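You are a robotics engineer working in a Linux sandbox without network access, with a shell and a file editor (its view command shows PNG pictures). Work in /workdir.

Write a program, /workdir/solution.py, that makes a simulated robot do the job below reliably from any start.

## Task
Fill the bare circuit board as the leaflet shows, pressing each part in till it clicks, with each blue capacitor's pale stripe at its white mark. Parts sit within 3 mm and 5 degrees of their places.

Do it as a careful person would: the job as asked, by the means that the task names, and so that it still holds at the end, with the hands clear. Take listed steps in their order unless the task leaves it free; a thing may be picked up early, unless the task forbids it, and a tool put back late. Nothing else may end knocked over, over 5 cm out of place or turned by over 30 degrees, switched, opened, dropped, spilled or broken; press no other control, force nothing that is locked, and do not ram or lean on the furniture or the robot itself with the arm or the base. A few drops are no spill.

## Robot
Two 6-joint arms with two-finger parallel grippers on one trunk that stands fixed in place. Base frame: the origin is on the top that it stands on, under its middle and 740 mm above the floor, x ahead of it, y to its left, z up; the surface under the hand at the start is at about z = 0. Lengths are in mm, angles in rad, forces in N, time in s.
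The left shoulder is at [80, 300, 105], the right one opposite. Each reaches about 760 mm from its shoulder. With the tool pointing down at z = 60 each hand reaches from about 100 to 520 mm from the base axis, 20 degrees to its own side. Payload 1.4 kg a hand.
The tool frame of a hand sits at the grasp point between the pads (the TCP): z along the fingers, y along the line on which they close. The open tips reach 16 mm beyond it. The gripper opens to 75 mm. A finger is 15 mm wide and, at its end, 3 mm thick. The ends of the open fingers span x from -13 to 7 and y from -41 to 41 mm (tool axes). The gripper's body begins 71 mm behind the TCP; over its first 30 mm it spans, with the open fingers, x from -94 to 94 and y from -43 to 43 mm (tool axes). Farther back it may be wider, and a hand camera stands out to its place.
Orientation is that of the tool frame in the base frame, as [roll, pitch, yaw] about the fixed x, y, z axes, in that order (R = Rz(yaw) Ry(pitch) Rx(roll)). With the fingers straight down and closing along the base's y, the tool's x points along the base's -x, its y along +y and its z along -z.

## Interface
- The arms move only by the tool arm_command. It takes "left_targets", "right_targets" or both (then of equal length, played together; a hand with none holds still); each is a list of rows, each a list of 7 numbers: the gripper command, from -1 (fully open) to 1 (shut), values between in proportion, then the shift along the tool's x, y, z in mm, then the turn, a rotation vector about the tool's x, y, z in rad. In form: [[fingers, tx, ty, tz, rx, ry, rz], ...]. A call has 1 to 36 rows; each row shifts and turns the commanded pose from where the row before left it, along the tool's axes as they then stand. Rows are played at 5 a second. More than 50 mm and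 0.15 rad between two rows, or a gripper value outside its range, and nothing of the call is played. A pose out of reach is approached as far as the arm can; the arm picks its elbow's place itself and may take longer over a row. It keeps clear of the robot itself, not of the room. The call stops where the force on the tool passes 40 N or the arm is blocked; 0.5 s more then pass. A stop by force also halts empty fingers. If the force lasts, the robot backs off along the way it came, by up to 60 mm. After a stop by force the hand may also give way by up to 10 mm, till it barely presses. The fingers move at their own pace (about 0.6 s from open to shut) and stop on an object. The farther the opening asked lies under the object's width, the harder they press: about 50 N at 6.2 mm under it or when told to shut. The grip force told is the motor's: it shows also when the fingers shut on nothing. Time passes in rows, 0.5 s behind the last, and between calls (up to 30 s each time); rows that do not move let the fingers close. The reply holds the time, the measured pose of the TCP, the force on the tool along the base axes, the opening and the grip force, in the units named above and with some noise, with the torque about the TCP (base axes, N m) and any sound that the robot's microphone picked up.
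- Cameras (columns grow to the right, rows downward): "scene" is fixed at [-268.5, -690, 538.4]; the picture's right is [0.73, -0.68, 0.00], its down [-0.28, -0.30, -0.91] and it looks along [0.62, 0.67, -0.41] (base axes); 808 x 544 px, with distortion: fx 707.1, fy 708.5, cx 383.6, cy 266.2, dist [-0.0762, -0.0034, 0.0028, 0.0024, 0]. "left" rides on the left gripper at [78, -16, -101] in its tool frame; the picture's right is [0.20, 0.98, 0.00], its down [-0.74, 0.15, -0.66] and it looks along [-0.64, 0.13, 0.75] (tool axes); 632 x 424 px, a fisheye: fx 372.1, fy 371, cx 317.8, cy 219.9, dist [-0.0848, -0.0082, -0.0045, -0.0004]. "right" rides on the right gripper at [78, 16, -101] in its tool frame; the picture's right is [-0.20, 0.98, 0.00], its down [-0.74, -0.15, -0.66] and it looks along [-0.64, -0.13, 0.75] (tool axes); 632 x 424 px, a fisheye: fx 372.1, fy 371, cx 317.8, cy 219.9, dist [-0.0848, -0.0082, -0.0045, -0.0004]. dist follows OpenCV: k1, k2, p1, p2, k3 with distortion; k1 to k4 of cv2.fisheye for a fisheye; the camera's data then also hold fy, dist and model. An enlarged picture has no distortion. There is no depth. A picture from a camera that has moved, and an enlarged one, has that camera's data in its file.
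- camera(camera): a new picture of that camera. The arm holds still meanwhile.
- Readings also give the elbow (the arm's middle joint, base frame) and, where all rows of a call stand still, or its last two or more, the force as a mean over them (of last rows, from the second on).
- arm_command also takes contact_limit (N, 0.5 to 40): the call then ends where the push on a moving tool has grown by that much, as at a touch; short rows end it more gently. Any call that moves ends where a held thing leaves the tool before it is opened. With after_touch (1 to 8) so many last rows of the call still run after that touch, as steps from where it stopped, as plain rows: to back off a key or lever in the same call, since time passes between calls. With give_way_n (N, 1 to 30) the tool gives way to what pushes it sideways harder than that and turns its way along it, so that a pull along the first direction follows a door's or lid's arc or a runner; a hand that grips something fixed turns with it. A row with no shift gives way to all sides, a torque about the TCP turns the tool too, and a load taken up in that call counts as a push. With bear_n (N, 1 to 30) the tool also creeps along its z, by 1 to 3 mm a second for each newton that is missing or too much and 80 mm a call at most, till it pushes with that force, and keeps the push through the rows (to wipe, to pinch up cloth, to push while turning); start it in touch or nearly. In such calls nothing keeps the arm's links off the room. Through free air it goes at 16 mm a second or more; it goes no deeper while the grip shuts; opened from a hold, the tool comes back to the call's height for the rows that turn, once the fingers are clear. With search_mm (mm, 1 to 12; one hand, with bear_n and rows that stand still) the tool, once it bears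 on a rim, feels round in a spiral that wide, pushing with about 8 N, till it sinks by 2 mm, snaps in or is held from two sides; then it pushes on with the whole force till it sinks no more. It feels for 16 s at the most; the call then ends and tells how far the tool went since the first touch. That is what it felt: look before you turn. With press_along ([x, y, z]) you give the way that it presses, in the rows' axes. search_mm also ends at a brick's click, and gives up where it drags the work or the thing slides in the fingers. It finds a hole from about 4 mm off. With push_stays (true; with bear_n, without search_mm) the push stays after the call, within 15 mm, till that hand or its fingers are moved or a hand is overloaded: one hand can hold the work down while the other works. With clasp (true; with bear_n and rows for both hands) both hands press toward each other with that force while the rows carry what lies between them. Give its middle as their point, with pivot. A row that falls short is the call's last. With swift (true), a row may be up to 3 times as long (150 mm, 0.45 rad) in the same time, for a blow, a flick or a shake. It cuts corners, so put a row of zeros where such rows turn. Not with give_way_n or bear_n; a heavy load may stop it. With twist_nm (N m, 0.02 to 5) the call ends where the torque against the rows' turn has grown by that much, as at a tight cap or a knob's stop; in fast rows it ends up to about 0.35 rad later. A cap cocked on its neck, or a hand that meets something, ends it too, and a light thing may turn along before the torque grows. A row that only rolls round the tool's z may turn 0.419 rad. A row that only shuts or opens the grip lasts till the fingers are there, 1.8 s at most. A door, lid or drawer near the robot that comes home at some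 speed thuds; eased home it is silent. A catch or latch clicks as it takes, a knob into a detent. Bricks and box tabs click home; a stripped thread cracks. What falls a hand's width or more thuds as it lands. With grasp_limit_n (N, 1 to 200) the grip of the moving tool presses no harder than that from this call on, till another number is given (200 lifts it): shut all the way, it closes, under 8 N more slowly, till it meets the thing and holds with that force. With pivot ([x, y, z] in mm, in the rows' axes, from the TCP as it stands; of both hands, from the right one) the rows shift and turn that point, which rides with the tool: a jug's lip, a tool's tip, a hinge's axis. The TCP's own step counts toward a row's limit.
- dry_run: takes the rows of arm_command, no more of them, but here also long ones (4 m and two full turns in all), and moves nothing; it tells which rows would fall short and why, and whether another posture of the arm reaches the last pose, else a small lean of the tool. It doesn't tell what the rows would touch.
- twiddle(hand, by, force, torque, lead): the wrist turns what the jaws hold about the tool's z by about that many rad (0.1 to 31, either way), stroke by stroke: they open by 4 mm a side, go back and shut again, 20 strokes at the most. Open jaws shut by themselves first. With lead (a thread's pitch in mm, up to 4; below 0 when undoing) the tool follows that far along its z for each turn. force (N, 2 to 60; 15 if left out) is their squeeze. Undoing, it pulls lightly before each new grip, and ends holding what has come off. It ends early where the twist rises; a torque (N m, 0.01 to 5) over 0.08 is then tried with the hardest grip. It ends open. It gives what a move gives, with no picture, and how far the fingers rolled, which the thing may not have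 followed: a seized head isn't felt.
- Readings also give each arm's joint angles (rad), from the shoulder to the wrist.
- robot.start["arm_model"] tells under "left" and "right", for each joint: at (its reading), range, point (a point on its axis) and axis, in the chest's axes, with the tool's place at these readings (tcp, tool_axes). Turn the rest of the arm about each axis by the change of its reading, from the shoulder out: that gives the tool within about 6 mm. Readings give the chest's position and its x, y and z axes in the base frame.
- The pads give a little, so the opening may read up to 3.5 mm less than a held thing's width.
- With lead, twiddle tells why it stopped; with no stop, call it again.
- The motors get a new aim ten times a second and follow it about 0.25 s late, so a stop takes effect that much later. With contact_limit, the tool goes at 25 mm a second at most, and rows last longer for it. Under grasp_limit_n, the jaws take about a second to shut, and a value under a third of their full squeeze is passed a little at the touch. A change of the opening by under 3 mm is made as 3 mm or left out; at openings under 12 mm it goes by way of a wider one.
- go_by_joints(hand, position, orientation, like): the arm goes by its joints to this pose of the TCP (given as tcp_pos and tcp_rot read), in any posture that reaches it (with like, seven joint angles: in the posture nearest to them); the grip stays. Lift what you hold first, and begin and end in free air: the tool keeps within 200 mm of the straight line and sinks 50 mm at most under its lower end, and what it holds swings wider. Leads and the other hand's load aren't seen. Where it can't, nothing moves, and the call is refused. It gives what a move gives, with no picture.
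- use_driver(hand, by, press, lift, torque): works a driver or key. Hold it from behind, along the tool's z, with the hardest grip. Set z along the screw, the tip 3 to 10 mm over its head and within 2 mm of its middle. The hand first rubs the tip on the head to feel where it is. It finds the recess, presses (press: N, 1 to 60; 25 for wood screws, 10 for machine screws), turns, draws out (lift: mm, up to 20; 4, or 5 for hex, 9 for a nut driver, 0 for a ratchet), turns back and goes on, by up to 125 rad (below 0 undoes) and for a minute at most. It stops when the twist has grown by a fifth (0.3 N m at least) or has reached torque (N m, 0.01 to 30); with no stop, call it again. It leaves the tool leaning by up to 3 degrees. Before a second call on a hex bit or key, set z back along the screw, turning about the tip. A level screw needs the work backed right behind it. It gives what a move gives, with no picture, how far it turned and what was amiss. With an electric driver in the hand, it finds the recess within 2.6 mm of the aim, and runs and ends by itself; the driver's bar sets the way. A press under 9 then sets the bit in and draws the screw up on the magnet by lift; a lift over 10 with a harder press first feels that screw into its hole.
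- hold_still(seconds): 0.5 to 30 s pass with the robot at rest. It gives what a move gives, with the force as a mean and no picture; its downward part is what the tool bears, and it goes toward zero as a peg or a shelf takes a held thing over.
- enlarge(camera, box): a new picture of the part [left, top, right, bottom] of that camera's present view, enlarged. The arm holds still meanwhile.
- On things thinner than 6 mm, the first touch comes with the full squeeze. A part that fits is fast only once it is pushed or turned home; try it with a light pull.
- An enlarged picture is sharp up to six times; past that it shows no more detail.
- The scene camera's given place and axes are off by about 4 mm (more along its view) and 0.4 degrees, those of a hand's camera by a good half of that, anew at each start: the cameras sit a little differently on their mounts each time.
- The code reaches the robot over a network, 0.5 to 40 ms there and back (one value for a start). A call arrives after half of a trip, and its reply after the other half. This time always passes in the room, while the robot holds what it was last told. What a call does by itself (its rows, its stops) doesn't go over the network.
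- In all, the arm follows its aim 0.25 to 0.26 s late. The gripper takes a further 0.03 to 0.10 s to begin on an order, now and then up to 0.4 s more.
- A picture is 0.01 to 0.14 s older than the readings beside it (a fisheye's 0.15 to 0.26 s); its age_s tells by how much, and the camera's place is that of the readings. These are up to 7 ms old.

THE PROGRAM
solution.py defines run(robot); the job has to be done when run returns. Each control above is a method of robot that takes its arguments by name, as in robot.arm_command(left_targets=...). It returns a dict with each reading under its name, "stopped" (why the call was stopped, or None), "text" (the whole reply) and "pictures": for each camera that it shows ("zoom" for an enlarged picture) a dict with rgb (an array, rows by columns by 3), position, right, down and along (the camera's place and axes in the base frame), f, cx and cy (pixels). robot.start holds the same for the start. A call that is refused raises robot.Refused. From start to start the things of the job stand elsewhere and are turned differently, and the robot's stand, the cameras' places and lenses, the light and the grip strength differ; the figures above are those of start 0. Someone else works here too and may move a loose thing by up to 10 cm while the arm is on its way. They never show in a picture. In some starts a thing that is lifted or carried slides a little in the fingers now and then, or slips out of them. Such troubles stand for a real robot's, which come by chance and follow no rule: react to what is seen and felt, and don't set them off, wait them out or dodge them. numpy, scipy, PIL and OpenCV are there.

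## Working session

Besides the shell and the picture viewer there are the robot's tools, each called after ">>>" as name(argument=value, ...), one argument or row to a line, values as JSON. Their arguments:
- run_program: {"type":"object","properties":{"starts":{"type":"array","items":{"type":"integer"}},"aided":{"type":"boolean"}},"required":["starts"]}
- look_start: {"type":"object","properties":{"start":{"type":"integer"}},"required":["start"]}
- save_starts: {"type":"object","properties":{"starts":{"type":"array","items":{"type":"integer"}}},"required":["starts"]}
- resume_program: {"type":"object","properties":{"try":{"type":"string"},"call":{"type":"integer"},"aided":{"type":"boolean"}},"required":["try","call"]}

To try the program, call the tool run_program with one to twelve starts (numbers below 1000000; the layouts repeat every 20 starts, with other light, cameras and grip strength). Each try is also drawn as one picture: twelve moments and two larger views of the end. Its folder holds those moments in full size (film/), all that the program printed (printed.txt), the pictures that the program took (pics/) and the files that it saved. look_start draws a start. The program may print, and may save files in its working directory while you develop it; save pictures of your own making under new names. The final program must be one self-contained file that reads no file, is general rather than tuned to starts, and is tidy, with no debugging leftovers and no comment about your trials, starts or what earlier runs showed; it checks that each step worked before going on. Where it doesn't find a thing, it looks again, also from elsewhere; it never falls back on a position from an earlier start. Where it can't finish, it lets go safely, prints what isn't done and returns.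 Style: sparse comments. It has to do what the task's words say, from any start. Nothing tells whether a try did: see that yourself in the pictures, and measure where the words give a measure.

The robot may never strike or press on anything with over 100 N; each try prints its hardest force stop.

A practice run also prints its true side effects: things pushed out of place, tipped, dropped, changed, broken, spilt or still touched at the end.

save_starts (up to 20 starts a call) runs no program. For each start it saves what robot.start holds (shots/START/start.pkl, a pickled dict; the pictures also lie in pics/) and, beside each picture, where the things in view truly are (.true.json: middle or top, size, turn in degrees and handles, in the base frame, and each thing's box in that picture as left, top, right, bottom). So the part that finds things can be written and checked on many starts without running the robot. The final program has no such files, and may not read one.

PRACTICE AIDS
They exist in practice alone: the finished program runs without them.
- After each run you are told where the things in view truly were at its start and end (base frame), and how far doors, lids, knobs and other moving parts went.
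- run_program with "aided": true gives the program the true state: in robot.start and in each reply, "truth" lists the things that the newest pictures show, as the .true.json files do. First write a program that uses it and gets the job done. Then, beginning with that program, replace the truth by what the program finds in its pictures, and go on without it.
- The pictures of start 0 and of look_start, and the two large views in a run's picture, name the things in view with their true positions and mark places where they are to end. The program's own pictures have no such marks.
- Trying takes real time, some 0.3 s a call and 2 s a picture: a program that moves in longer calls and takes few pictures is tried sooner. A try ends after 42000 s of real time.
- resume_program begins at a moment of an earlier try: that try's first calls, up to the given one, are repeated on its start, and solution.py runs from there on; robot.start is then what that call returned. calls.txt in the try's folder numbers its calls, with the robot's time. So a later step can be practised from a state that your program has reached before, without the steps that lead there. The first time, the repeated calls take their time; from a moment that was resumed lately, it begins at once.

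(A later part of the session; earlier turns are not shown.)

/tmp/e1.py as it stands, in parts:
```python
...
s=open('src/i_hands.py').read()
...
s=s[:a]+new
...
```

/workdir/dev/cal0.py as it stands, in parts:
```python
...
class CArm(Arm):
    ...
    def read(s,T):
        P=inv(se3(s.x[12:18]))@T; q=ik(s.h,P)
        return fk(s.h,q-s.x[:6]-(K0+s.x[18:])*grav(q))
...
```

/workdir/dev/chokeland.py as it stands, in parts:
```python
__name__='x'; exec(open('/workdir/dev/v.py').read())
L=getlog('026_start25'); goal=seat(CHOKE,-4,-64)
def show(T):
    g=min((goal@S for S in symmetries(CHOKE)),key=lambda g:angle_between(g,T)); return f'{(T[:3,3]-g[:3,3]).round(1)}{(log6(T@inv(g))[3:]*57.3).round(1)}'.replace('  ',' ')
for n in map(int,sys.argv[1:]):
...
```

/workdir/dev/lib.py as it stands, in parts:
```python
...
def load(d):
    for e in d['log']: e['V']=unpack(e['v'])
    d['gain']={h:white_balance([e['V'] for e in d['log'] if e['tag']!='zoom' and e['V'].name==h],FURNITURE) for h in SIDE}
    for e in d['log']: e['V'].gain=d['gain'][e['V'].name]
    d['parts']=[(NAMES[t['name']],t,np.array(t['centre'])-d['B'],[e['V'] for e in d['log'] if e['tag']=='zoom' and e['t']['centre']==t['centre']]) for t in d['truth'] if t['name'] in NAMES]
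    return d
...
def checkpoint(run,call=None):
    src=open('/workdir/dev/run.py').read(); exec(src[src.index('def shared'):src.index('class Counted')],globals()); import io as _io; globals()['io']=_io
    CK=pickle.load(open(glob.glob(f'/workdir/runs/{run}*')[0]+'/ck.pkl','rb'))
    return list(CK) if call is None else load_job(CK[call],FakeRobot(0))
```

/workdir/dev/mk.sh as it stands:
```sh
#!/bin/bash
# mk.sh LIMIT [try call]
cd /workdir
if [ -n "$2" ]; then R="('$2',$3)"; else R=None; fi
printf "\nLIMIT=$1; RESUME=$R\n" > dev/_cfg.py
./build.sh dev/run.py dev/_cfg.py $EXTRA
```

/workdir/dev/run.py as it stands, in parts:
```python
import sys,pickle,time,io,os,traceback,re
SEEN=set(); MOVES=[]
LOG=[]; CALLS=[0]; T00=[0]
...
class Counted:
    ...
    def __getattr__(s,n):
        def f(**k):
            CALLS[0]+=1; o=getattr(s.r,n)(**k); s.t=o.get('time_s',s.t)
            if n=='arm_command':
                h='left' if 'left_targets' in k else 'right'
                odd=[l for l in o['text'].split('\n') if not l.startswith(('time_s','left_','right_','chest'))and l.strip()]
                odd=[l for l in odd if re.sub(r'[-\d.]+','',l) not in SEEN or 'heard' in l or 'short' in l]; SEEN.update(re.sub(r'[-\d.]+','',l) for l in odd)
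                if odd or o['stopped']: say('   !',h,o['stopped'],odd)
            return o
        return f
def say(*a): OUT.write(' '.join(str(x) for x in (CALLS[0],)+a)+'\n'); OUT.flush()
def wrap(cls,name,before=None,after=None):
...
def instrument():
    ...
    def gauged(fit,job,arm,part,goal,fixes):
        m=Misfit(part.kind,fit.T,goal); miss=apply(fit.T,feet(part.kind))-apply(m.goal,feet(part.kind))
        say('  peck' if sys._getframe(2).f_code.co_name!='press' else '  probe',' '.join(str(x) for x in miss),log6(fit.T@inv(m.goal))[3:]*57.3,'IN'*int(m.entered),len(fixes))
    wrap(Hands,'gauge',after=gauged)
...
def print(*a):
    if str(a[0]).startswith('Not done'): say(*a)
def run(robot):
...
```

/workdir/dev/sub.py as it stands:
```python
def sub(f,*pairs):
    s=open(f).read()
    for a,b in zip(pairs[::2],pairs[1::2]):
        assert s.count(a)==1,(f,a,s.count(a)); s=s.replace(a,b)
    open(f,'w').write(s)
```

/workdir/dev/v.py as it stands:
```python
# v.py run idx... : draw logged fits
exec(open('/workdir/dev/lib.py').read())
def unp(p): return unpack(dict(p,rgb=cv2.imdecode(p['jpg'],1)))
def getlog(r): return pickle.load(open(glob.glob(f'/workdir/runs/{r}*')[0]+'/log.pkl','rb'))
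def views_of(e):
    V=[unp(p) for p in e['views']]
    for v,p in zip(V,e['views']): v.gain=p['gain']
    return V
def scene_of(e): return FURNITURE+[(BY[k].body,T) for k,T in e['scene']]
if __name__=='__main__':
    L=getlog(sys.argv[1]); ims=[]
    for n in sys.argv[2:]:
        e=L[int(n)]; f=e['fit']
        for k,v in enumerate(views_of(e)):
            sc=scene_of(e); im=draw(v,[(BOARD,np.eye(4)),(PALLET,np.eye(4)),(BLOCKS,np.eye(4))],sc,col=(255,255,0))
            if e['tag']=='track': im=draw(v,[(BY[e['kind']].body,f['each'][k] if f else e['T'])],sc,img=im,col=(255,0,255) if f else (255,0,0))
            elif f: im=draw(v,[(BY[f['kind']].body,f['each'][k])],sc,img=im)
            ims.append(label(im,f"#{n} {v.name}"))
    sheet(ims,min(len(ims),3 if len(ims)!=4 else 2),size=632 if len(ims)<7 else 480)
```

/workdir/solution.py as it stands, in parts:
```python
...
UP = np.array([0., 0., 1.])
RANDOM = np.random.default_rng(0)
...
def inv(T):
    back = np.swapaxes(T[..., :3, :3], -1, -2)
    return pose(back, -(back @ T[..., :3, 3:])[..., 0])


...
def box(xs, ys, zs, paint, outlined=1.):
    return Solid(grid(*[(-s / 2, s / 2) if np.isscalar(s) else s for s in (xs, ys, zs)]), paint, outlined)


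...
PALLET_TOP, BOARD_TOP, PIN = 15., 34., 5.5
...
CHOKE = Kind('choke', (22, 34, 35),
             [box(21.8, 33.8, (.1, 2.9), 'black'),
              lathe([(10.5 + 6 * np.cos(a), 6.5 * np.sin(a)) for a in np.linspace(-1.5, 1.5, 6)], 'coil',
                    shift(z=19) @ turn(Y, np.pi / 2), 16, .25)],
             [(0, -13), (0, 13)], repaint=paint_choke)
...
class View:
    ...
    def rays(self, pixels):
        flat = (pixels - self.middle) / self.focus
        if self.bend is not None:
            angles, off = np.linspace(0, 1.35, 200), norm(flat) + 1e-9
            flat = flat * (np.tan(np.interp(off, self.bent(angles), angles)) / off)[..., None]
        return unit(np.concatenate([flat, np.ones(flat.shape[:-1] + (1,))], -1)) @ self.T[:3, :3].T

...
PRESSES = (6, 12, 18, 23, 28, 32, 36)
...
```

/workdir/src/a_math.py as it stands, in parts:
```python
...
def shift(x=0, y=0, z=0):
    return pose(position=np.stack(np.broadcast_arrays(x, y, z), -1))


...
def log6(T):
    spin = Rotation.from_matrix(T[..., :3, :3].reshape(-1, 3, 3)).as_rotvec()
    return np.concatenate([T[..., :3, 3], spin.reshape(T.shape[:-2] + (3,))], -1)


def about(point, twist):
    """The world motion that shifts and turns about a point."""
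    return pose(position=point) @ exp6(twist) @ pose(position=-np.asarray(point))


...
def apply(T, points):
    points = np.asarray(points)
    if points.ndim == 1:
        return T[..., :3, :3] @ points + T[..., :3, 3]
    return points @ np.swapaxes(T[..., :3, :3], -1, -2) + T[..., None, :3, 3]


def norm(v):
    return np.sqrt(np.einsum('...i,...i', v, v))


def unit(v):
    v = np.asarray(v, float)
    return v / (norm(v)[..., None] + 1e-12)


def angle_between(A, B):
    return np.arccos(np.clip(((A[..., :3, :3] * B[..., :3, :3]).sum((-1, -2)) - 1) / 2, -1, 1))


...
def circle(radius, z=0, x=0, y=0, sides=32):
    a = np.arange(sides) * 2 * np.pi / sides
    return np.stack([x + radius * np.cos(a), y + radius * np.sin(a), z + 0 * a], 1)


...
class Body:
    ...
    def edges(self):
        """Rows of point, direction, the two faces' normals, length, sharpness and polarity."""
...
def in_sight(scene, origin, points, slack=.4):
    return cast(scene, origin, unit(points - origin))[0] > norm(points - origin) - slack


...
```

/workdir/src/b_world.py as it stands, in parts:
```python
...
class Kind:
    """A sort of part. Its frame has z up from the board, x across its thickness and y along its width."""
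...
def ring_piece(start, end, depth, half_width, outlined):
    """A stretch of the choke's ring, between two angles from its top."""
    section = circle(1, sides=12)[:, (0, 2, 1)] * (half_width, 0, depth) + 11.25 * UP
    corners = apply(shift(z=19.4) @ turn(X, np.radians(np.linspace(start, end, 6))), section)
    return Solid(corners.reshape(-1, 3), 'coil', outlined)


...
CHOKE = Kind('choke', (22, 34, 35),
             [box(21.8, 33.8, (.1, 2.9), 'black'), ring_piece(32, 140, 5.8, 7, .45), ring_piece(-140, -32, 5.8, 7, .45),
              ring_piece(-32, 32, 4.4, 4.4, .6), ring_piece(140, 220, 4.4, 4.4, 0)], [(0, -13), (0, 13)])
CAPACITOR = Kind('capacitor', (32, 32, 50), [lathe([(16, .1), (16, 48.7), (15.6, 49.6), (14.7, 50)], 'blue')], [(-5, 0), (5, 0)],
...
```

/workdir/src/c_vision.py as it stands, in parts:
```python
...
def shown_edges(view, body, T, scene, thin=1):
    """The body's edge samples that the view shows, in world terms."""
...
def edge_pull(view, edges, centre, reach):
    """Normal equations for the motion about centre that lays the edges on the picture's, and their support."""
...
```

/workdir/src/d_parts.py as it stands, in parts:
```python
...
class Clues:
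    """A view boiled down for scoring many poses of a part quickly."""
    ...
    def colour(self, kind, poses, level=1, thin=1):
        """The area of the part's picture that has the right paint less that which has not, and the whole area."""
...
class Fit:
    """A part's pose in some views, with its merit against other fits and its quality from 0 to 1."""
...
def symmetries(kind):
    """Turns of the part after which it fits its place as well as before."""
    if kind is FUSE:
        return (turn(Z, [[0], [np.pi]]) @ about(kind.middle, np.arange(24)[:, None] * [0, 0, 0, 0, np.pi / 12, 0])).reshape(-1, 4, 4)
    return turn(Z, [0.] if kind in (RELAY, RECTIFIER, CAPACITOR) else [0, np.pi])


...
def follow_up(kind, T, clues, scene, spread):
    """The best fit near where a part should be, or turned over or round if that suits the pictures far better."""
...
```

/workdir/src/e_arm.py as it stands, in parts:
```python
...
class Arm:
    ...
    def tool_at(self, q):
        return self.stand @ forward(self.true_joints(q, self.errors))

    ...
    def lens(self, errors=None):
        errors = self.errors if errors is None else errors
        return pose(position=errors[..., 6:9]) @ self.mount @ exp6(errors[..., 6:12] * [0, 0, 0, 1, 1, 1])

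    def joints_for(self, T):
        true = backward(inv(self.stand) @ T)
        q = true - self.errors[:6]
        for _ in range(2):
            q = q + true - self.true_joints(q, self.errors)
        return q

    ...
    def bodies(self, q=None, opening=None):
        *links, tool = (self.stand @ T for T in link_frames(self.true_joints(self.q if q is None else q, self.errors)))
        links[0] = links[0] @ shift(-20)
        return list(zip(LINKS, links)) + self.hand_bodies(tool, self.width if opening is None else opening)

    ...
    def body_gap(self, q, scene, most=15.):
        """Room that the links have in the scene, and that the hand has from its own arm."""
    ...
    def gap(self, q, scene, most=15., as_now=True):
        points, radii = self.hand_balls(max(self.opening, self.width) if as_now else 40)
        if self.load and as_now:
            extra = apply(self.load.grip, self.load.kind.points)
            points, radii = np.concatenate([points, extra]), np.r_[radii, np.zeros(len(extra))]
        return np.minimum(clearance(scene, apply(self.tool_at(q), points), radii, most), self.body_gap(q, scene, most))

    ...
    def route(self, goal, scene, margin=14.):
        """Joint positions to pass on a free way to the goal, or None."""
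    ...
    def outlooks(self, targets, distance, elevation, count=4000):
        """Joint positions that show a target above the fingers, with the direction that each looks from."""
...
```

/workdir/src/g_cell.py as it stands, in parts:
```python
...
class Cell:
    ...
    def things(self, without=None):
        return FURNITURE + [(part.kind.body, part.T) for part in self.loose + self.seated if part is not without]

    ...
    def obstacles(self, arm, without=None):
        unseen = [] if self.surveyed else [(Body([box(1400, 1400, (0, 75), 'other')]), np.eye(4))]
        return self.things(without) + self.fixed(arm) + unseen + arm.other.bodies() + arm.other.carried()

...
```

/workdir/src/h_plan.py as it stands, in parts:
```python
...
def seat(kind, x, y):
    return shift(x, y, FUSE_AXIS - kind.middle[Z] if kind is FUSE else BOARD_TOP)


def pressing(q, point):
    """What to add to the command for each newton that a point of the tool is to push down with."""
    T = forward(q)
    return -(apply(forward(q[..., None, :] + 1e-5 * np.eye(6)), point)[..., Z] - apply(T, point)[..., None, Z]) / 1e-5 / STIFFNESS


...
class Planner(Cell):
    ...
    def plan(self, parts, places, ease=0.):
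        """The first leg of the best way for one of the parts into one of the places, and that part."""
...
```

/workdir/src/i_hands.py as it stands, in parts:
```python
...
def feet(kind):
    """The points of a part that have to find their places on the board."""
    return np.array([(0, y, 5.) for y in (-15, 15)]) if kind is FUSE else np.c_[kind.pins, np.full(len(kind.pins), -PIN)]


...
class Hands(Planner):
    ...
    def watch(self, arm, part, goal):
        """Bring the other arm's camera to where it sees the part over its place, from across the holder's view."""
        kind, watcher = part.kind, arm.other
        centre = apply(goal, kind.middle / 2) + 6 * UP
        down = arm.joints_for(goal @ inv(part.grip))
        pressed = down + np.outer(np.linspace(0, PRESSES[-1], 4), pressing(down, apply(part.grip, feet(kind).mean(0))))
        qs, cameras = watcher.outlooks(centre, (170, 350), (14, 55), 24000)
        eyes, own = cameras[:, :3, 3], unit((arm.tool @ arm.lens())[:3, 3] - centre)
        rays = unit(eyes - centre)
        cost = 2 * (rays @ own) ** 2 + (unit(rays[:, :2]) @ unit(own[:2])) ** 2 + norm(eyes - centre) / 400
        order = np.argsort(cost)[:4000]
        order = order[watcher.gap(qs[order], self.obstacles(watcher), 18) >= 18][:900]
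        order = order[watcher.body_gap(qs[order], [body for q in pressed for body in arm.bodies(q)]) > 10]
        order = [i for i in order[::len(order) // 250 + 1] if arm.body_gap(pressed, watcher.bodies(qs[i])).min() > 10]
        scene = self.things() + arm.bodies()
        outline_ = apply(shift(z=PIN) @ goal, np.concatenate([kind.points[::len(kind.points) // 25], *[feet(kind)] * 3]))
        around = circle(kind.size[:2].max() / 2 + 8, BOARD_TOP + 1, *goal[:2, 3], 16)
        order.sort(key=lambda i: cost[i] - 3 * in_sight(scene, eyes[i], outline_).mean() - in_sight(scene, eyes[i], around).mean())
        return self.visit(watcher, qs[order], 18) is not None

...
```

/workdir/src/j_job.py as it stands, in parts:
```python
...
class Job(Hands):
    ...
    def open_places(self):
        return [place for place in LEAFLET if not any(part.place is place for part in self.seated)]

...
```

```bash
cd /workdir && cat > dev/chokesearch.py <<'EOF'
__name__='x'; exec(open('/workdir/dev/v.py').read())
L=getlog('026_start25'); goal=seat(CHOKE,-4,-64)
def make(w,c): return Kind('choke',(22,34,35),[box(21.8,33.8,(.1,2.9),'black'),ring_piece(32,140,5.8,7,w),ring_piece(-140,-32,5.8,7,w),ring_piece(-32,32,4.4,4.4,c),ring_piece(140,220,4.4,4.4,0)],[(0,-13),(0,13)])
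K=make(*map(float,sys.argv[1:3]))
def show(T):
    g=min((goal@S for S in symmetries(CHOKE)),key=lambda g:angle_between(g,T)); return f'{(T[:3,3]-g[:3,3]).round(1)}{(log6(T@inv(g))[3:]*57.3).round(1)}'.replace('  ',' ')
def search(best,clues,sc,spread,mode,n=36):
    for k in range(n):
        c=apply(best.T,K.middle)
        if mode=='iso': S=about(c,RANDOM.normal(0,1,6)*np.repeat([1,.05],3))@best.T; reach=0
        if mode=='slide': S=about(c,RANDOM.normal(0,1,6)*np.repeat([.3,.06],3))@best.T; reach=2
        if mode=='ray':
            v=clues[k%2].view; p=apply(best.T,K.points[RANDOM.integers(len(K.points))]); ray=unit(p-v.eye); w=RANDOM.normal(0,.06,3); 
            S=about(p,np.r_[ray*RANDOM.normal(0,1.5),w-ray*(w@ray)])@best.T; reach=0
        if mode=='hess':
            v=clues[k%2].view; H=edge_pull(v,shown_edges(v,K.body,best.T,sc),c,1)[0]
            S=about(c,RANDOM.multivariate_normal(np.zeros(6),np.linalg.inv(H/60+np.diag(np.repeat([2,.09],3)**-2.))))@best.T; reach=0
        f=Fit(K,S,clues,sc,False,reach,(S,spread/9))
        if f.merit>best.merit: best=f
    return best
tot={}
for n,e in enumerate(L):
    if e['tag']=='track' and e['kind']=='choke' and len(e['views'])==2 and norm(e['T'][:2,3]-(-4,-64))<9 and e['T'][2,3]<45 and e['fit'] and n not in(114,120):
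        V=views_of(e); sc=scene_of(e); clues=[Clues(v,sc,apply(e['T'],CHOKE.middle)) for v in V]
        f0=follow_up(K,e['T'],clues,sc,e['spread']); R={m:search(f0,clues,sc,e['spread'],m) for m in('iso','slide','ray','hess')}
        b=max(R.values(),key=lambda f:f.merit); R['0']=f0
        for m,f in R.items(): tot.setdefault(m,[]).append(b.merit-f.merit)
        print(n,f'e{b.edges:.2f} m{b.merit:.0f}',show(b.T),[round(b.merit-f.merit) for f in R.values()],flush=True)
print({m:round(np.mean(v),1) for m,v in tot.items()})
EOF
python dev/chokesearch.py .45 .6 > /tmp/a.txt & python dev/chokesearch.py .2 .4 > /tmp/b.txt; wait; paste /tmp/a.txt /tmp/b.txt | sed 's/np.float64//g'
```

```text
109 e0.47 m93 [ 1.5 -0.4 6.5][-3.6 0.2 -0.4] [0, 1, 4, 1, 18]	109 e0.47 m90 [ 1.5 -0.3 5.7][-5.4 -0. -0.6] [1, 1, 2, 0, 10]
113 e0.44 m80 [0.6 2. 0.8][ 1. -0.1 0.2] [1, 0, 1, 1, 1]	113 e0.56 m96 [0.5 2.6 0.4][3. 0.5 0.5] [14, 0, 6, 8, 16]
115 e0.47 m83 [2.6 0. 5.7][0.3 1.8 0.7] [6, 1, 4, 0, 14]	115 e0.49 m86 [ 2.2 -0.7 6.7][-3.5 -1.5 -0.3] [0, 4, 3, 6, 6]
116 e0.47 m92 [-1.3 -2.  2.3][1.4 0. 0.3] [14, 15, 9, 0, 26]	116 e0.57 m101 [-0.7 -3.8 5.4][ 0.1 -2.7 -1.3] [0, 10, 17, 12, 31]
117 e0.44 m85 [0.3 3.2 5.3][ 7.4 -1.9 0.2] [1, 0, 5, 1, 5]	117 e0.50 m89 [0.9 1.3 1.6][-10.5 -1.8 -1.3] [5, 1, 0, 2, 15]
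118 e0.48 m93 [0.8 1. 5.3][0.8 0.3 0.1] [1, 1, 0, 1, 1]	118 e0.50 m91 [0.8 0.7 5.5][-0.4 0. -0.1] [0, 0, 0, 0, 0]
119 e0.54 m96 [-0.4 2.1 -0.1][3.3 1.8 0.5] [0, 0, 0, 0, 0]	119 e0.55 m93 [-0.5 2.  0.9][5.7 2. 0.8] [3, 3, 0, 0, 3]
121 e0.53 m92 [-1.1 2.6 0. ][2.9 2.5 0.5] [5, 0, 5, 5, 5]	121 e0.56 m88 [-1.  3.1 -0.5][3.8 2.7 0.8] [6, 0, 2, 1, 6]
122 e0.49 m89 [0.6 0.4 5.5][-0.5 -0.4 -0.3] [0, 0, 0, 0, 0]	122 e0.51 m87 [0.5 0.3 5.5][-0.8 -0.5 -0.3] [0, 0, 0, 0, 0]
126 e0.51 m96 [ 0.2 -1.9 0.5][-2.6 -1.1 -0.4] [11, 0, 8, 11, 11]	126 e0.52 m90 [-1.  2.7 0.1][4.6 1.5 0.5] [9, 2, 0, 11, 15]
138 e0.45 m102 [-1.2 4.  7.9][ 2.3 -0.4 0.5] [4, 1, 0, 0, 4]	138 e0.49 m103 [-1.4 3.9 6.5][-2.8 0.  0.8] [5, 0, 2, 4, 7]
139 e0.54 m110 [-0. -1.3 3.2][-2.6 -0.4 -0.1] [7, 14, 6, 0, 20]	139 e0.51 m102 [-0.1 -1.3 2. ][-5.9 0.6 0.7] [5, 3, 3, 0, 5]
140 e0.48 m94 [0. 1.2 1.7][7.2 0.5 0.6] [4, 2, 11, 0, 13]	140 e0.53 m98 [-0.2 -1.1 0.6][-5.8 0.8 0.7] [8, 8, 6, 0, 14]
141 e0.46 m94 [-1. -0.1 0.7][-4.1 2.1 -0.1] [4, 1, 3, 0, 4]	141 e0.49 m99 [ 0.2 -0.4 0.7][-5.5 -0.1 -0.1] [11, 0, 5, 7, 11]
142 e0.51 m106 [-0.  1.2 4.3][3.6 0.4 0. ] [0, 1, 0, 4, 24]	142 e0.53 m104 [-0.  1.2 4.3][3.5 0.2 0. ] [1, 6, 0, 1, 20]
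143 e0.53 m106 [ 0.3 0.3 -1.3][-4.4 -0.5 -0.1] [5, 3, 0, 8, 11]	143 e0.50 m105 [-0.2 -0.3 0.4][-2.1 0.2 0.7] [0, 0, 0, 0, 0]
144 e0.48 m106 [-0.4 -0.8 0.2][-7.2 1.  0.1] [10, 8, 0, 2, 14]	144 e0.50 m105 [-0.4 -1.1 -0.3][-1.3 1.  0.1] [2, 0, 1, 2, 16]
145 e0.44 m94 [-0.3 2.9 -0.6][8.5 1.5 1.2] [0, 0, 0, 0, 0]	145 e0.51 m101 [-0.3 -0.4 0.3][-2.6 0.3 0.3] [6, 0, 5, 1, 8]
146 e0.51 m117 [0.3 0.7 7.6][ 5.8 -0.5 0.3] [22, 16, 0, 17, 22]	146 e0.49 m104 [ 0.1 -1.2 7.5][-2.4 0.3 0. ] [3, 0, 3, 0, 3]
147 e0.51 m116 [0.3 1.1 7.6][ 6.9 -0.7 0.3] [2, 0, 4, 3, 13]	147 e0.49 m109 [0.3 0.5 7.6][ 5.8 -0.6 0.1] [1, 0, 0, 3, 12]
148 e0.52 m108 [ 0.1 -1.7 3. ][ 4.3 -0.6 -0.4] [5, 11, 4, 0, 25]	148 e0.54 m106 [-0. -2.1 2.8][ 4.3 -0.2 0. ] [8, 0, 10, 2, 14]
149 e0.53 m110 [0.1 1.1 2.2][ 9.4 -0.5 0.1] [0, 8, 5, 10, 16]	149 e0.51 m102 [-0.3 -0.5 0.3][-2.4 0.3 0.2] [0, 0, 8, 9, 9]
150 e0.48 m109 [-0.8 -2.3 12.2][ 5.1 -0.3 -0.3] [19, 0, 8, 11, 22]	150 e0.57 m116 [-0.8 -1.5 11.4][-0.7 -0.2 -0.3] [5, 0, 17, 15, 21]
151 e0.50 m106 [0.1 1.7 2.5][11.2 -0.1 0.7] [7, 1, 16, 0, 16]	151 e0.49 m96 [-1. -2.1 -0. ][ 1.2 -0. -0. ] [4, 0, 2, 0, 5]
152 e0.49 m104 [-0.2 -0.4 0.3][-2.5 -0.4 0.6] [13, 0, 8, 2, 22]	152 e0.51 m104 [-0.2 -0.5 0.3][-2.6 0.3 0.7] [6, 7, 8, 0, 11]
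153 e0.48 m102 [-0.5 -2.7 11.5][ 2.9 -0.2 0.1] [4, 4, 2, 0, 11]	153 e0.52 m107 [-0.5 -2.8 12.3][ 3.6 -0.3 0.1] [8, 0, 1, 8, 8]
154 e0.48 m107 [ 0.1 -0.2 3.4][ 5.8 -0.2 0.2] [6, 2, 2, 0, 7]	154 e0.49 m106 [-0.1 -0.3 3.1][ 4.7 -0.  0.1] [4, 2, 2, 0, 5]
155 e0.48 m108 [0. 1.8 2.4][10.8 0.2 0.9] [4, 0, 4, 2, 4]	155 e0.49 m103 [0.1 2.1 2.3][11.9 0.2 0.9] [1, 0, 1, 1, 1]
159 e0.51 m110 [-0.9 3.6 8.5][6.8 0.3 1.5] [10, 3, 0, 8, 10]	159 e0.52 m107 [-0.9 3.9 8.5][8. 0.2 1.5] [5, 3, 0, 1, 5]
160 e0.54 m74 [-0.5 -4.8 2.6][-11.3 -0.5 -0.7] [13, 26, 3, 0, 29]	160 e0.54 m74 [-0.2 4.  1.6][15.7 -0.4 -0.8] [0, 15, 6, 14, 30]
161 e0.59 m89 [-0.4 -2.6 1. ][-4.7 -0.9 -0.3] [10, 3, 0, 4, 15]	161 e0.66 m96 [-0.4 -2.3 0.9][-3.5 -0.9 -0.2] [14, 0, 3, 13, 19]
{'iso': (6.1), 'slide': (3.9), 'ray': (3.6), 'hess': (2.9), '0': (12.4)}	{'iso': (4.4), 'slide': (2.2), 'ray': (3.6), 'hess': (3.8), '0': (10.5)}
```

```bash
cd /workdir && sed -n '/^class Solid/,/^def box/p' src/a_math.py; sed -n '/^def shown_edges/,/^def match_edges/p' src/c_vision.py; sed -n '/^def paint_odds/,/^def white_bal/p' src/d_parts.py | head -60
```

```text
class Solid:
    """A convex piece of one colour; outlined is how much its edges count in a picture."""

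    def __init__(self, corners, paint, outlined=1.):
        corners = np.asarray(corners, float)
        hull = ConvexHull(corners)
        first = (np.abs(hull.equations[:, None] - hull.equations).max(2) < 1e-4).argmax(1)
        self.planes = hull.equations[np.unique(first)].astype(np.float32)
        self.corners, self.paint, self.outlined = corners[hull.vertices], paint, outlined
        self.low, self.high = corners.min(0), corners.max(0)
        self.centre = (self.low + self.high) / 2
        self.radius = norm(self.corners - self.centre).max()
        self.triangles = [(corners[t], e[:3]) for t, e in zip(hull.simplices, hull.equations)]
        self.edges = [(*corners[np.delete(hull.simplices[i], k)], hull.equations[i, :3], hull.equations[j, :3])
                      for i, row in enumerate(hull.neighbors) for k, j in enumerate(row) if first[i] < first[j]]

    def distance(self, points):
        return (self.planes[:, :3] @ points.T + self.planes[:, 3:]).max(0)


def box(xs, ys, zs, paint, outlined=1.):
def shown_edges(view, body, T, scene, thin=1):
    """The body's edge samples that the view shows, in world terms."""
    edges = body.edges[::thin]
    towards = unit(apply(inv(T), view.eye) - edges[:, :3])
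    a, b = np.einsum('ij,ij->i', towards, edges[:, 6:9]), np.einsum('ij,ij->i', towards, edges[:, 9:12])
    lengths = edges[:, 12] * norm(np.cross(towards, edges[:, 3:6]))
    lengths = lengths * np.where(a * b < 0, 1, edges[:, 13] * np.clip(4 * np.minimum(a, b) - .2, 0, 1))
    keep = lengths > .2 * edges[:, 12]
    points = apply(T, edges[:, :3])
    keep[keep] = view.holds(view.project(points[keep]), 5)
    points, along = points[keep], edges[keep, 3:6] @ T[:3, :3].T
    across = unit(np.cross(along, points - view.eye))
    seen = in_sight([(body, T)] + scene, view.eye, points)
    for side in (-1, 1):
        seen[seen] = in_sight(view.robot, view.eye, points[seen] + side * across[seen], 1.5)
    return points[seen], along[seen], across[seen], lengths[keep][seen], edges[keep, 14][seen]


def match_edges(view, points, along, across, lengths, bright, reach):
def paint_odds(view, scene, step):
    """On a coarser grid: how much more each pixel looks like each part's paint than like what should be there."""
    pixels = pixel_grid(view, step)
    shape = len(np.unique(pixels[:, 0])), -1
    depth, behind, _ = cast(scene + view.robot, view.eye, view.rays(pixels))
    behind = np.where(view.holds(pixels, 0), behind, 0).reshape(shape)
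    raw = sample(view.blurred(.45 * step), pixels.reshape(*shape, 2))
    colours = np.minimum(np.where(raw.min(-1, keepdims=True) > 235, raw * view.gain.mean(), raw * view.gain), 255).astype(np.float32)
    likes = {paint: likelihood(colours, paint) for paint in SHADES}
    usual = 3e-7 + .03 * sum(likes.values())
    for paint, like in likes.items():
        usual = usual + like * cv2.dilate(np.uint8(behind == PAINTS.index(paint)), np.ones((3, 3), np.uint8))
    odds = {paint: (likes[paint] - usual) / (likes[paint] + usual) for paint in PART_PAINTS}
    known = ndimage.minimum_filter(~np.isin(behind, [0, PAINTS.index('robot')]), 3)
    return odds, depth.reshape(shape), known


class Clues:
    """A view boiled down for scoring many poses of a part quickly."""

    def __init__(self, view, scene, point):
        self.view, scale = view, view.scale(point)
        self.step = max(scale / 2.2, 1.)
        odds, depth, known = paint_odds(view, scene, self.step)
        self.depth = ndimage.minimum_filter(depth, 2)
        tone = np.log(sample(view.blurred(.55 * self.step), pixel_grid(view, self.step).reshape(*depth.shape, 2)) + 40)
        du, dv = np.gradient(tone, axis=(0, 1))
        tensor = np.stack([(dv * dv).sum(-1), -2 * (du * dv).sum(-1), (du * du).sum(-1)], -1)
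        tensor /= tensor[..., :1] + tensor[..., 2:] + .05 ** 2
        odds['print'] = 5 * (blur(tensor[..., 0] + tensor[..., 2], 1.5) - .45)
        colours = np.stack([np.where(known, odds[p], np.minimum(odds[p], .2)) if p in odds else 0 * depth for p in PAINTS], -1)
        self.levels = [(blur(colours, sigma).reshape(-1, len(PAINTS)), blur(tensor, sigma).reshape(-1, 3) * gain)
                       for sigma, gain in ((2.4, 2.), (.9, 1.2))]

    def cells(self, local):
        pixels = (self.view.project_local(local) + .5) / self.step
        u, v = (np.clip(pixels[..., k], 0, self.depth.shape[k] - 1).astype(np.int32) for k in (0, 1))
        cells = u * self.depth.shape[1] + v
        inside = (np.abs(pixels[..., 0] - u) < 1) & (np.abs(pixels[..., 1] - v) < 1)
        return cells, inside & (norm(local) < self.depth.ravel()[cells] + 3), pixels

    def colour(self, kind, poses, level=1, thin=1):
        """The area of the part's picture that has the right paint less that which has not, and the whole area."""
        points, normals, area, paints = kind.body.skin
        seen = (inv(self.view.T) @ poses).astype(np.float32)
        local = apply(seen, np.float32(points[::thin]))
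        facing = -np.einsum('nmi,nmi->nm', unit(local), np.float32(normals[::thin]) @ np.swapaxes(seen[:, :3, :3], 1, 2))
        cells, shown, _ = self.cells(local)
        weight = np.maximum(facing, 0) * shown * (area * thin) * (paints[::thin] != 'other')
        return (weight * self.levels[level][0][cells, [PAINTS.index(p) for p in paints[::thin]]]).sum(1), weight.sum(1)

    def score(self, kind, poses, level):
        thin = 1 + len(kind.body.edges) // 350
        edges = np.float32(kind.body.edges[::thin])
        seen = (inv(self.view.T) @ poses).astype(np.float32)
        eye = inv(seen)[:, :3, 3]
        a, b = (eye @ edges[:, k:k + 3].T - (edges[:, k:k + 3] * edges[:, :3]).sum(1) for k in (6, 9))
        which, edge = np.nonzero((a * b < 0) | (edges[:, 13] > 0) & (a > 0) & (b > 0))
        local = np.einsum('nij,nj->ni', seen[which, :3, :3], edges[edge, :3]) + seen[which, :3, 3]
        cells, shown, pixels = self.cells(local)
```

```bash
cd /workdir && sed -n '/^class Body/,/^def cast/p' src/a_math.py | head -70; cat > dev/chokesearch.py <<'EOF'
__name__='x'; exec(open('/workdir/dev/v.py').read())
L=getlog('026_start25'); goal=seat(CHOKE,-4,-64)
def make(w,c): return Kind('choke',(22,34,35),[box(21.8,33.8,(.1,2.9),'black'),ring_piece(32,140,5.8,7,w),ring_piece(-140,-32,5.8,7,w),ring_piece(-32,32,4.4,4.4,c),ring_piece(140,220,4.4,4.4,0)],[(0,-13),(0,13)])
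K=make(*map(float,sys.argv[1:3])); CW=float(sys.argv[3])
def near(T): return min((goal@S for S in symmetries(CHOKE)),key=lambda g:angle_between(g,T))
def show(T):
    g=near(T); m=apply(T,feet(K))-apply(g,feet(K)); m=m[np.argsort(apply(g,feet(K))[:,1])]; return f'{m.mean(0)[:2].round(1)} z{m[:,2].round(1)}'.replace('  ',' ')
def worth(f,clues): return f.merit+CW*sum(c.colour(K,o[None])[0][0] for c,o in zip(clues,f.each))
def search(best,clues,sc,spread,n=40):
    w=worth(best,clues)
    for k in range(n):
        c=apply(best.T,K.middle)
        if k%4<2: S=about(c,RANDOM.normal(0,1,6)*np.repeat([.3,.06],3))@best.T; reach=2
        else:
            v=clues[k%2].view; H=edge_pull(v,shown_edges(v,K.body,best.T,sc),c,1)[0]
            S=about(c,RANDOM.multivariate_normal(np.zeros(6),np.linalg.inv(H/60+np.diag(np.repeat([2,.09],3)**-2.))))@best.T; reach=0
        f=Fit(K,S,clues,sc,False,reach,(S,spread/9))
        if worth(f,clues)>w: best,w=f,worth(f,clues)
    return best
IN=[113,119,121,139,140,141,142,143,144,145,148,149,151,152,160,161]; ST=[115,116,117,118,122,146,147]; E=[]
for n in IN+ST:
    e=L[n]; V=views_of(e); sc=scene_of(e); clues=[Clues(v,sc,apply(e['T'],CHOKE.middle)) for v in V]
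    f0=follow_up(K,e['T'],clues,sc,e['spread']); b=search(f0,clues,sc,e['spread']); row=[]
    for f in (f0,b):
        m=apply(f.T,feet(K))-apply(near(f.T),feet(K)); row.append(norm(m[:,:2]).max()+max(0,.3-m[:,2].min()) if n in IN else abs(m[:,2].min()-5.7))
    E.append(row); print(n,f'e{b.edges:.2f}',show(b.T),flush=True)
print(np.mean(E,0),np.median(E,0))
EOF
(python dev/chokesearch.py 0 0 0 > /tmp/a.txt;python dev/chokesearch.py 0 0 .4 > /tmp/c.txt ) & (python dev/chokesearch.py 0 .6 .4 > /tmp/b.txt;python dev/chokesearch.py .2 .4 .6 > /tmp/d.txt); wait; paste /tmp/a.txt /tmp/c.txt /tmp/b.txt /tmp/d.txt
```

```text
class Body:
    """Solids and printed edges, sampled for matching with pictures and for collision checks."""

    def __init__(self, solids, marks=(), step=2.5, repaint=None):
        self.solids = solids
        self.corners = np.concatenate([s.corners for s in solids])
        self.centre = (self.corners.min(0) + self.corners.max(0)) / 2
        self.radius = norm(self.corners - self.centre).max()
        self.marks, self.step, self.repaint = marks, step, repaint
        self._edges = self._skin = None

    def buried(self, points, depth):
        return np.min([s.distance(points) for s in self.solids], 0) < -depth

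    @property
    def edges(self):
        """Rows of point, direction, the two faces' normals, length, sharpness and polarity."""
        if self._edges is None:
            lines = [(*e, e[2] @ e[3] < .7, 0, s.outlined) for s in self.solids if s.outlined for e in s.edges]
            lines += [(a, b, n, n, True, bright, 1) for a, b, n, bright in self.marks]
            rows = []
            for a, b, n1, n2, sharp, bright, weight in lines:
                length = norm(b - a)
                count = int(np.clip(np.round(length / self.step), 1, 40))
                rows += [np.r_[a + (b - a) * (k + .5) / count, (b - a) / length, n1, n2,
                               weight * min(length / count, 1.5 * self.step), sharp, bright] for k in range(count)]
            rows = np.array(rows)
            self._edges = rows[~self.buried(rows[:, :3], .05)]
        return self._edges

    @property
    def skin(self):
        """Surface points with their normals, areas and paints."""
        if self._skin is None:
            faces = [(t, n, s.paint) for s in self.solids for t, n in s.triangles]
            corners = np.array([f[0] for f in faces])
            ends = np.cumsum(norm(np.cross(corners[:, 1] - corners[:, 0], corners[:, 2] - corners[:, 0])) / 2)
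            k = np.arange(int(np.clip(ends[-1] / 5, 250, 700)))
            which = np.searchsorted(ends, (k + .5) / len(k) * ends[-1])
            a, b = np.sqrt(k * .7548777 % 1)[:, None], (k * .5698403 % 1)[:, None]
            points = (1 - a) * corners[which, 0] + a * (1 - b) * corners[which, 1] + a * b * corners[which, 2]
            normals = np.array([faces[i][1] for i in which])
            paints = np.array([faces[i][2] for i in which], object)
            if self.repaint:
                self.repaint(points, paints)
            keep = ~self.buried(points + .2 * normals, 0)
            self._skin = points[keep], normals[keep], ends[-1] / len(k), paints[keep]
        return self._skin


def cast(scene, origin, rays):
113 e0.59 [-1.1 1.9] z[0.6 0.5]	113 e0.49 [0.6 3.5] z[-0.8 1.4]	113 e0.55 [0.6 3.8] z[-1.3 1. ]	113 e0.55 [0.5 3. ] z[-0.4 1.2]
119 e0.60 [-1.4 3.3] z[-1.2 2.3]	119 e0.60 [-1.4 3.3] z[-1.2 2.3]	119 e0.48 [0.1 4.1] z[-2.1 2.6]	119 e0.49 [-1.2 3.6] z[-2.7 -0.3]
121 e0.60 [-0.6 2.8] z[-0.4 0.8]	121 e0.61 [-1.2 3.4] z[-1.3 0.4]	121 e0.49 [ 0.4 -0.7] z[ 1.8 -2. ]	121 e0.54 [-0.6 2.9] z[-0.6 0.9]
139 e0.57 [-0.1 -1. ] z[ 1.9 -0.7]	139 e0.47 [-0.4 2.3] z[-0.9 0.6]	139 e0.33 [-1.4 2.7] z[-0.9 1.6]	139 e0.42 [-0.5 2.4] z[-0.8 1.1]
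140 e0.60 [-0.2 -1.8] z[ 2.2 -0.7]	140 e0.54 [0. 2.2] z[-0.5 2.6]	140 e0.51 [0. 2.6] z[-0.9 2.7]	140 e0.44 [-0.2 -0.7] z[ 1.1 -0.3]
141 e0.53 [ 0.2 -0.9] z[ 2. -0.6]	141 e0.60 [ 0.6 -1.6] z[ 1.9 -2.4]	141 e0.51 [ 0.2 -0.9] z[ 2. -0.5]	141 e0.49 [-1.3 -2.8] z[ 0.8 -6.9]
142 e0.54 [-0.1 1. ] z[3.3 2.6]	142 e0.48 [-0.3 3.3] z[-1.2 1.2]	142 e0.46 [-0.5 -2.7] z[ 1.7 -5. ]	142 e0.40 [0.1 3.5] z[-0.9 2.5]
143 e0.55 [-0.2 -0.5] z[ 0.9 -0.1]	143 e0.54 [-0.2 -0.5] z[ 0.9 -0.1]	143 e0.52 [-0.2 -0.5] z[ 0.8 -0.1]	143 e0.50 [-0.2 -0.5] z[ 0.8 -0.1]
144 e0.62 [-0.4 -2.2] z[ 1.9 -2.8]	144 e0.49 [-1.7 -2. ] z[ 1. -4.6]	144 e0.48 [-0.8 -2.3] z[ 1.5 -4.2]	144 e0.39 [0.6 3.3] z[-0.7 3.1]
145 e0.53 [-0.4 -0.6] z[1.1 0.4]	145 e0.51 [-0.3 -0.5] z[1. 0.5]	145 e0.49 [-0.3 -0.4] z[1. 0.6]	145 e0.46 [-0.2 -0.6] z[1. 0.1]
148 e0.53 [-0.3 -0.3] z[2.9 4.5]	148 e0.49 [-0.1 0.2] z[2.8 5.4]	148 e0.50 [-0.4 -2.3] z[ 2.6 -1.1]	148 e0.49 [-0.  0.2] z[2.8 5.4]
149 e0.56 [-0.3 -0.8] z[ 0.9 -0.4]	149 e0.56 [-0.3 -0.8] z[ 0.9 -0.4]	149 e0.50 [0.1 0.8] z[0.2 1.3]	149 e0.52 [0.1 2.7] z[-0.5 4.5]
151 e0.54 [-0.4 -0.2] z[ 0.9 -0.1]	151 e0.54 [-0.4 -1.9] z[0.9 0.6]	151 e0.49 [-0.2 -2.1] z[ 1.3 -3.1]	151 e0.44 [-0.  2.4] z[0.3 4.6]
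152 e0.58 [ 0.2 -0.4] z[1. 0.8]	152 e0.58 [ 0.2 -0.4] z[1. 0.8]	152 e0.47 [-0.2 -0.6] z[ 0.1 -2.2]	152 e0.45 [-0.3 -0.5] z[-0.5 -3.5]
160 e0.58 [-0.2 5.3] z[-1.6 5.2]	160 e0.50 [-0.2 3.7] z[-0.9 2.1]	160 e0.48 [0.2 3.4] z[-1.7 -0.7]	160 e0.55 [0.3 5.4] z[-1.7 5.2]
161 e0.62 [-0.2 -0.9] z[-0.  0.8]	161 e0.62 [-0.3 -1.1] z[ 1.8 -0.4]	161 e0.61 [-0.4 -4.8] z[ 5.3 -0.4]	161 e0.53 [-0.3 -0.3] z[ 1.1 -0.1]
115 e0.55 [ 2.2 -4.2] z[10.3 5.1]	115 e0.48 [ 2.3 -0.5] z[7. 6.]	115 e0.49 [ 2.3 -0.4] z[6.9 5.8]	115 e0.46 [ 2.3 -0.8] z[7.2 5.8]
116 e0.51 [-0.8 -5.3] z[7.8 2.9]	116 e0.55 [-0.8 -4.9] z[7.4 3. ]	116 e0.52 [-1.2 1.5] z[-0.  1.4]	116 e0.44 [-1.8 2.7] z[1.1 4.3]
117 e0.52 [-0.1 0.1] z[7.8 7.1]	117 e0.47 [0.8 7.2] z[0.5 7.8]	117 e0.45 [0.5 3.9] z[3.8 7.1]	117 e0.42 [0.7 7.1] z[0.9 7.8]
118 e0.58 [ 1.1 -0.9] z[7.9 2.4]	118 e0.50 [0.9 1.3] z[5. 5.5]	118 e0.45 [1. 2.9] z[4.8 3.8]	118 e0.45 [0.7 4.5] z[4.3 6.7]
122 e0.60 [ 0.8 -1.1] z[8.1 3.1]	122 e0.55 [ 0.8 -0.6] z[7.6 3.1]	122 e0.45 [0.9 1.3] z[4.8 1.2]	122 e0.44 [1.1 0.6] z[5.5 1.3]
146 e0.53 [0.2 0.4] z[6. 5.8]	146 e0.49 [0.3 1.1] z[6.4 8.9]	146 e0.46 [0.3 1. ] z[6.3 8.4]	146 e0.46 [0.3 1. ] z[6.3 8.4]
147 e0.53 [0.3 1.3] z[6.4 9.1]	147 e0.52 [0.3 1.2] z[6.4 9. ]	147 e0.49 [0.3 1.2] z[6.4 9. ]	147 e0.49 [0.2 4.4] z[3.8 9.7]
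[1.4  2.16] [0.61 1.55]	[1.4  2.82] [0.61 2.57]	[1.52 3.63] [0.77 3.85]	[1.75 3.47] [0.63 3.79]
```

```bash
cd /workdir && cat > dev/watchtest2.py <<'EOF'
__name__='x'; exec(open('/workdir/dev/v.py').read())
r='026_start25'
for c in (711,851):
    job=checkpoint(r,c)
    arm=[a for a in job.arms if a.load][0]; part=arm.load; kind=part.kind
    leg,_=job.plan([part],[p for p in job.open_places() if p[0] is part.kind],.7); goal=leg.goal
    arm.q=arm.aim=arm.joints_for(shift(z=PIN+10)@leg.goal@inv(part.grip)); w=watcher=arm.other; w.q=w.aim=w.home
    centre = apply(goal, kind.middle / 2) + 6 * UP
    down = arm.joints_for(goal @ inv(part.grip))
    pressed = down + np.outer(np.linspace(0, PRESSES[-1], 4), pressing(down, apply(part.grip, feet(kind).mean(0))))
    qs,cams=w.outlooks(centre,(170,420),(14,60),60000); d=cams[:,:3,3]-centre
    az=np.degrees(np.arctan2(d[:,1],d[:,0])); el=np.degrees(np.arcsin(d[:,2]/norm(d)))
    g1=w.gap(qs,job.obstacles(w),18)>=18; g2=w.body_gap(qs,[b for q in pressed for b in arm.bodies(q)])>10
    scene=job.things()+arm.bodies(); pts=apply(shift(z=PIN)@goal,np.array([p for p in kind.body.edges[:,:3] if 2<p[2]<3.2]))
    print(c,arm.name)
    for a in range(-180,180,15):
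        m=(az>=a)&(az<a+15); ok=np.flatnonzero(m&g1&g2)
        ok=[i for i in ok[:60] if arm.body_gap(pressed,w.bodies(qs[i])).min()>10]
        if m.sum(): 
            vis=[in_sight(scene,cams[i,:3,3],pts).mean() for i in ok]
            print(a,m.sum(),(m&g1).sum(),(m&g1&g2).sum(),len(ok),*( (f'vis {max(vis):.2f} el{el[ok[np.argmax(vis)]]:.0f} r{norm(d[ok[np.argmax(vis)]]):.0f}',) if ok else ()))
EOF
python dev/watchtest2.py
```

```text
711 left
-180 1151 222 222 47 vis 0.91 el45 r205
-165 1312 226 226 49 vis 0.91 el36 r301
-150 1219 347 347 53 vis 1.00 el24 r264
-135 966 358 358 59 vis 1.00 el17 r193
-120 615 165 165 57 vis 1.00 el16 r229
-105 369 78 78 56 vis 1.00 el38 r323
-90 181 43 43 42 vis 1.00 el45 r220
-75 81 28 28 28 vis 1.00 el41 r245
-60 30 9 9 9 vis 1.00 el31 r205
-45 7 4 4 4 vis 0.83 el52 r200
-30 2 0 0 0
-15 2 0 0 0
60 3 0 0 0
75 11 0 0 0
90 25 0 0 0
105 86 0 0 0
120 203 0 0 0
135 441 29 29 11 vis 0.87 el45 r301
150 683 120 120 46 vis 0.91 el42 r256
165 1013 212 212 52 vis 0.91 el44 r296
851 right
-180 209 0 0 0
-165 38 0 0 0
30 10 0 0 0
45 103 7 7 6 vis 1.00 el30 r336
60 307 70 70 56 vis 1.00 el32 r341
75 709 245 245 55 vis 1.00 el37 r417
90 1133 467 467 56 vis 1.00 el35 r392
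105 1320 553 553 55 vis 1.00 el36 r371
120 1336 416 416 58 vis 1.00 el41 r354
135 1317 313 313 55 vis 1.00 el39 r343
150 862 174 174 48 vis 1.00 el44 r392
165 544 93 93 42 vis 1.00 el46 r390
```

```bash
cd /workdir && cat > dev/watchtest3.py <<'EOF'
__name__='x'; exec(open('/workdir/dev/v.py').read())
r='026_start25'
for c in (711,851):
    job=checkpoint(r,c)
    for a in job.arms: a.trail=[]
    arm=[a for a in job.arms if a.load][0]; part=arm.load; kind=part.kind
    leg,_=job.plan([part],[p for p in job.open_places() if p[0] is part.kind],.7); goal=leg.goal
    arm.q=arm.aim=arm.joints_for(shift(z=PIN+10)@leg.goal@inv(part.grip)); w=watcher=arm.other; w.q=w.aim=w.home
    centre = apply(goal, kind.middle / 2) + 6 * UP; own=unit((arm.tool @ arm.lens())[:3, 3] - centre)
    scene = job.things() + arm.bodies()
    outline_ = apply(shift(z=PIN) @ goal, np.concatenate([kind.points[::len(kind.points) // 25], *[feet(kind)] * 3]))
    around = circle(kind.size[:2].max() / 2 + 8, BOARD_TOP + 1, *goal[:2, 3], 16)
    def visit(w,qs,m):
        for q in qs[:60:5]:
            e=(w.tool_at(q)@w.lens())[:3,3]; d=e-centre; ray=unit(d)
            print(c,f'az{np.degrees(np.arctan2(d[1],d[0])):.0f} el{np.degrees(np.arcsin(d[2]/norm(d))):.0f} r{norm(d):.0f}',np.round([2*(ray@own)**2,(unit(ray[:2])@unit(own[:2]))**2,in_sight(scene,e,outline_).mean(),in_sight(scene,e,around).mean()],2),w.route(q,job.obstacles(w)) is not None)
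    job.visit=visit; job.watch(arm,part,goal)
EOF
python dev/watchtest3.py
```

```text
711 az-90 el53 r206 [0.05 0.99 0.97 0.88] True
711 az-87 el48 r238 [0.11 1.   0.97 0.88] True
711 az-148 el36 r204 [0.   0.2  0.67 0.75] True
711 az-148 el39 r232 [0.   0.2  0.67 0.75] True
711 az-124 el28 r222 [0.29 0.58 0.79 1.  ] True
711 az-87 el47 r313 [0.14 1.   0.94 1.  ] True
711 az-115 el54 r254 [0.01 0.73 0.79 0.88] True
711 az-76 el42 r244 [0.24 0.98 0.88 1.  ] True
711 az-123 el49 r281 [0.02 0.6  0.73 0.94] True
711 az-150 el40 r265 [0.   0.16 0.64 0.69] True
711 az-123 el28 r286 [0.3  0.61 0.79 1.  ] True
711 az-132 el35 r286 [0.09 0.44 0.7  0.88] True
851 az105 el27 r315 [0.03 0.82 0.91 0.88] True
851 az89 el28 r294 [0.04 0.98 0.91 0.94] True
851 az56 el25 r320 [0.05 0.83 0.91 0.81] True
851 az85 el42 r327 [0.02 0.99 0.91 0.94] True
851 az126 el20 r297 [0.03 0.47 0.85 0.5 ] True
851 az132 el35 r322 [0.05 0.37 0.82 0.56] True
851 az125 el36 r337 [0.04 0.49 0.82 0.69] True
851 az116 el29 r302 [0.   0.65 0.85 0.62] True
851 az93 el24 r322 [0.09 0.95 0.88 0.94] True
851 az119 el33 r339 [0.   0.59 0.85 0.62] True
851 az127 el24 r336 [0.01 0.46 0.82 0.56] True
851 az85 el23 r288 [0.1  0.99 0.88 0.88] True
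```

```bash
cd /workdir && cat > /tmp/e3.py <<'EOF'
exec(open('dev/sub.py').read())
sub('src/b_world.py',"ring_piece(32, 140, 5.8, 7, .45), ring_piece(-140, -32, 5.8, 7, .45),","ring_piece(32, 140, 5.8, 7, .22), ring_piece(-140, -32, 5.8, 7, .22),","4.4, 4.4, .6)","4.4, 4.4, .4)")
sub('src/i_hands.py',"        cost = 2 * (rays @ own) ** 2 + (unit(rays[:, :2]) @ unit(own[:2])) ** 2 + norm(eyes - centre) / 400\n",
"        cost = 2 * (rays @ own) ** 2 + (1 + (kind is CHOKE)) * (unit(rays[:, :2]) @ unit(own[:2])) ** 2 + norm(eyes - centre) / 400\n",
"""        outline_ = apply(shift(z=PIN) @ goal, np.concatenate([kind.points[::len(kind.points) // 25], *[feet(kind)] * 3]))
""","""        telling = kind.points[(kind.points[:, Z] < 4) | (kind is not CHOKE)]
        telling = apply(shift(z=PIN) @ goal, np.concatenate([telling[::len(telling) // 25], *[feet(kind)] * 3]))
""","in_sight(scene, eyes[i], outline_)","in_sight(scene, eyes[i], telling)")
sub('dev/run.py',"s.t=o.get('time_s',s.t)\n","s.t=o.get('time_s',s.t); TRUTH[:]=o.get('truth') or TRUTH\n","SEEN=set(); MOVES=[]","SEEN=set(); MOVES=[]; TRUTH=[]",
"'IN'*int(m.entered),len(fixes))","'IN'*int(m.entered),len(fixes),truth_of(fit.T,part.kind))",
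"def say(*a)","""def truth_of(T,kind):
    b=[t for t in TRUTH if t['name']=='bare board']; c=[t for t in TRUTH if kind.name.split()[-1] in t['name'] and 'centre' in t]
    if not b or not c: return ''
    B=np.array(b[0]['centre'])*(1,1,0); t=min(c,key=lambda t:norm(np.array(t['centre'])-B-T[:3,3]))
    return 'T(%.1f %.1f %.1f) tilt %s'%(*(np.array(t['centre'])-B),t.get('tilt'))
def say(*a)""")
EOF
python /tmp/e3.py; python dev/watchtest3.py | head -30 | awk 'NR%12<4&&NR%12>0'; python - <<'EOF'
import json,glob
f=sorted(glob.glob('/workdir/shots/0/pics/*left*.true.json'))[0]; print(str(json.load(open(f)))[:700])
EOF
dev/mk.sh 0; python -c "import ast;ast.parse(open('/workdir/solution.py').read())"
```

```text
711 az-157 el41 r180 [0.02 0.09 0.55 0.62] True
711 az-165 el45 r275 [0.11 0.02 0.52 0.75] True
711 az-141 el26 r187 [0.1  0.29 0.7  0.81] True
851 az159 el41 r294 [0.39 0.04 0.73 0.69] True
851 az132 el34 r299 [0.05 0.37 0.82 0.56] True
851 az139 el48 r350 [0.3  0.26 0.67 0.69] True
{'time_s': 0.0, 'things': [{'name': 'cartridge fuse', 'centre': [470.0, -222.0, 20.0], 'size': [38.0, 10.0, 10.0], 'yaw': 106.0, 'tilt': 0, 'foot_top_z': [15.0, 25.0]}, {'name': 'white header', 'centre': [179.0, 164.0, 20.0], 'size': [20.0, 10.0, 18.0], 'yaw': -83.0, 'tilt': 90, 'foot_top_z': [15.0, 25.0]}, {'name': 'red header', 'centre': [153.0, -103.0, 9.0], 'size': [12.0, 10.0, 18.0], 'yaw': -90.0, 'tilt': 180, 'foot_top_z': [0.0, 19.0]}, {'name': 'film capacitor', 'centre': [316.0, 172.0, 21.0], 'size': [26.0, 11.0, 26.0], 'yaw': 111.0, 'tilt': 90, 'foot_top_z': [15.0, 26.0], 'box': [82, -71, 165, 0]}, {'name': 'film capacitor', 'centre': [314.0, -300.0, 21.0], 'size': [26.0, 11.0, 26.0
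```

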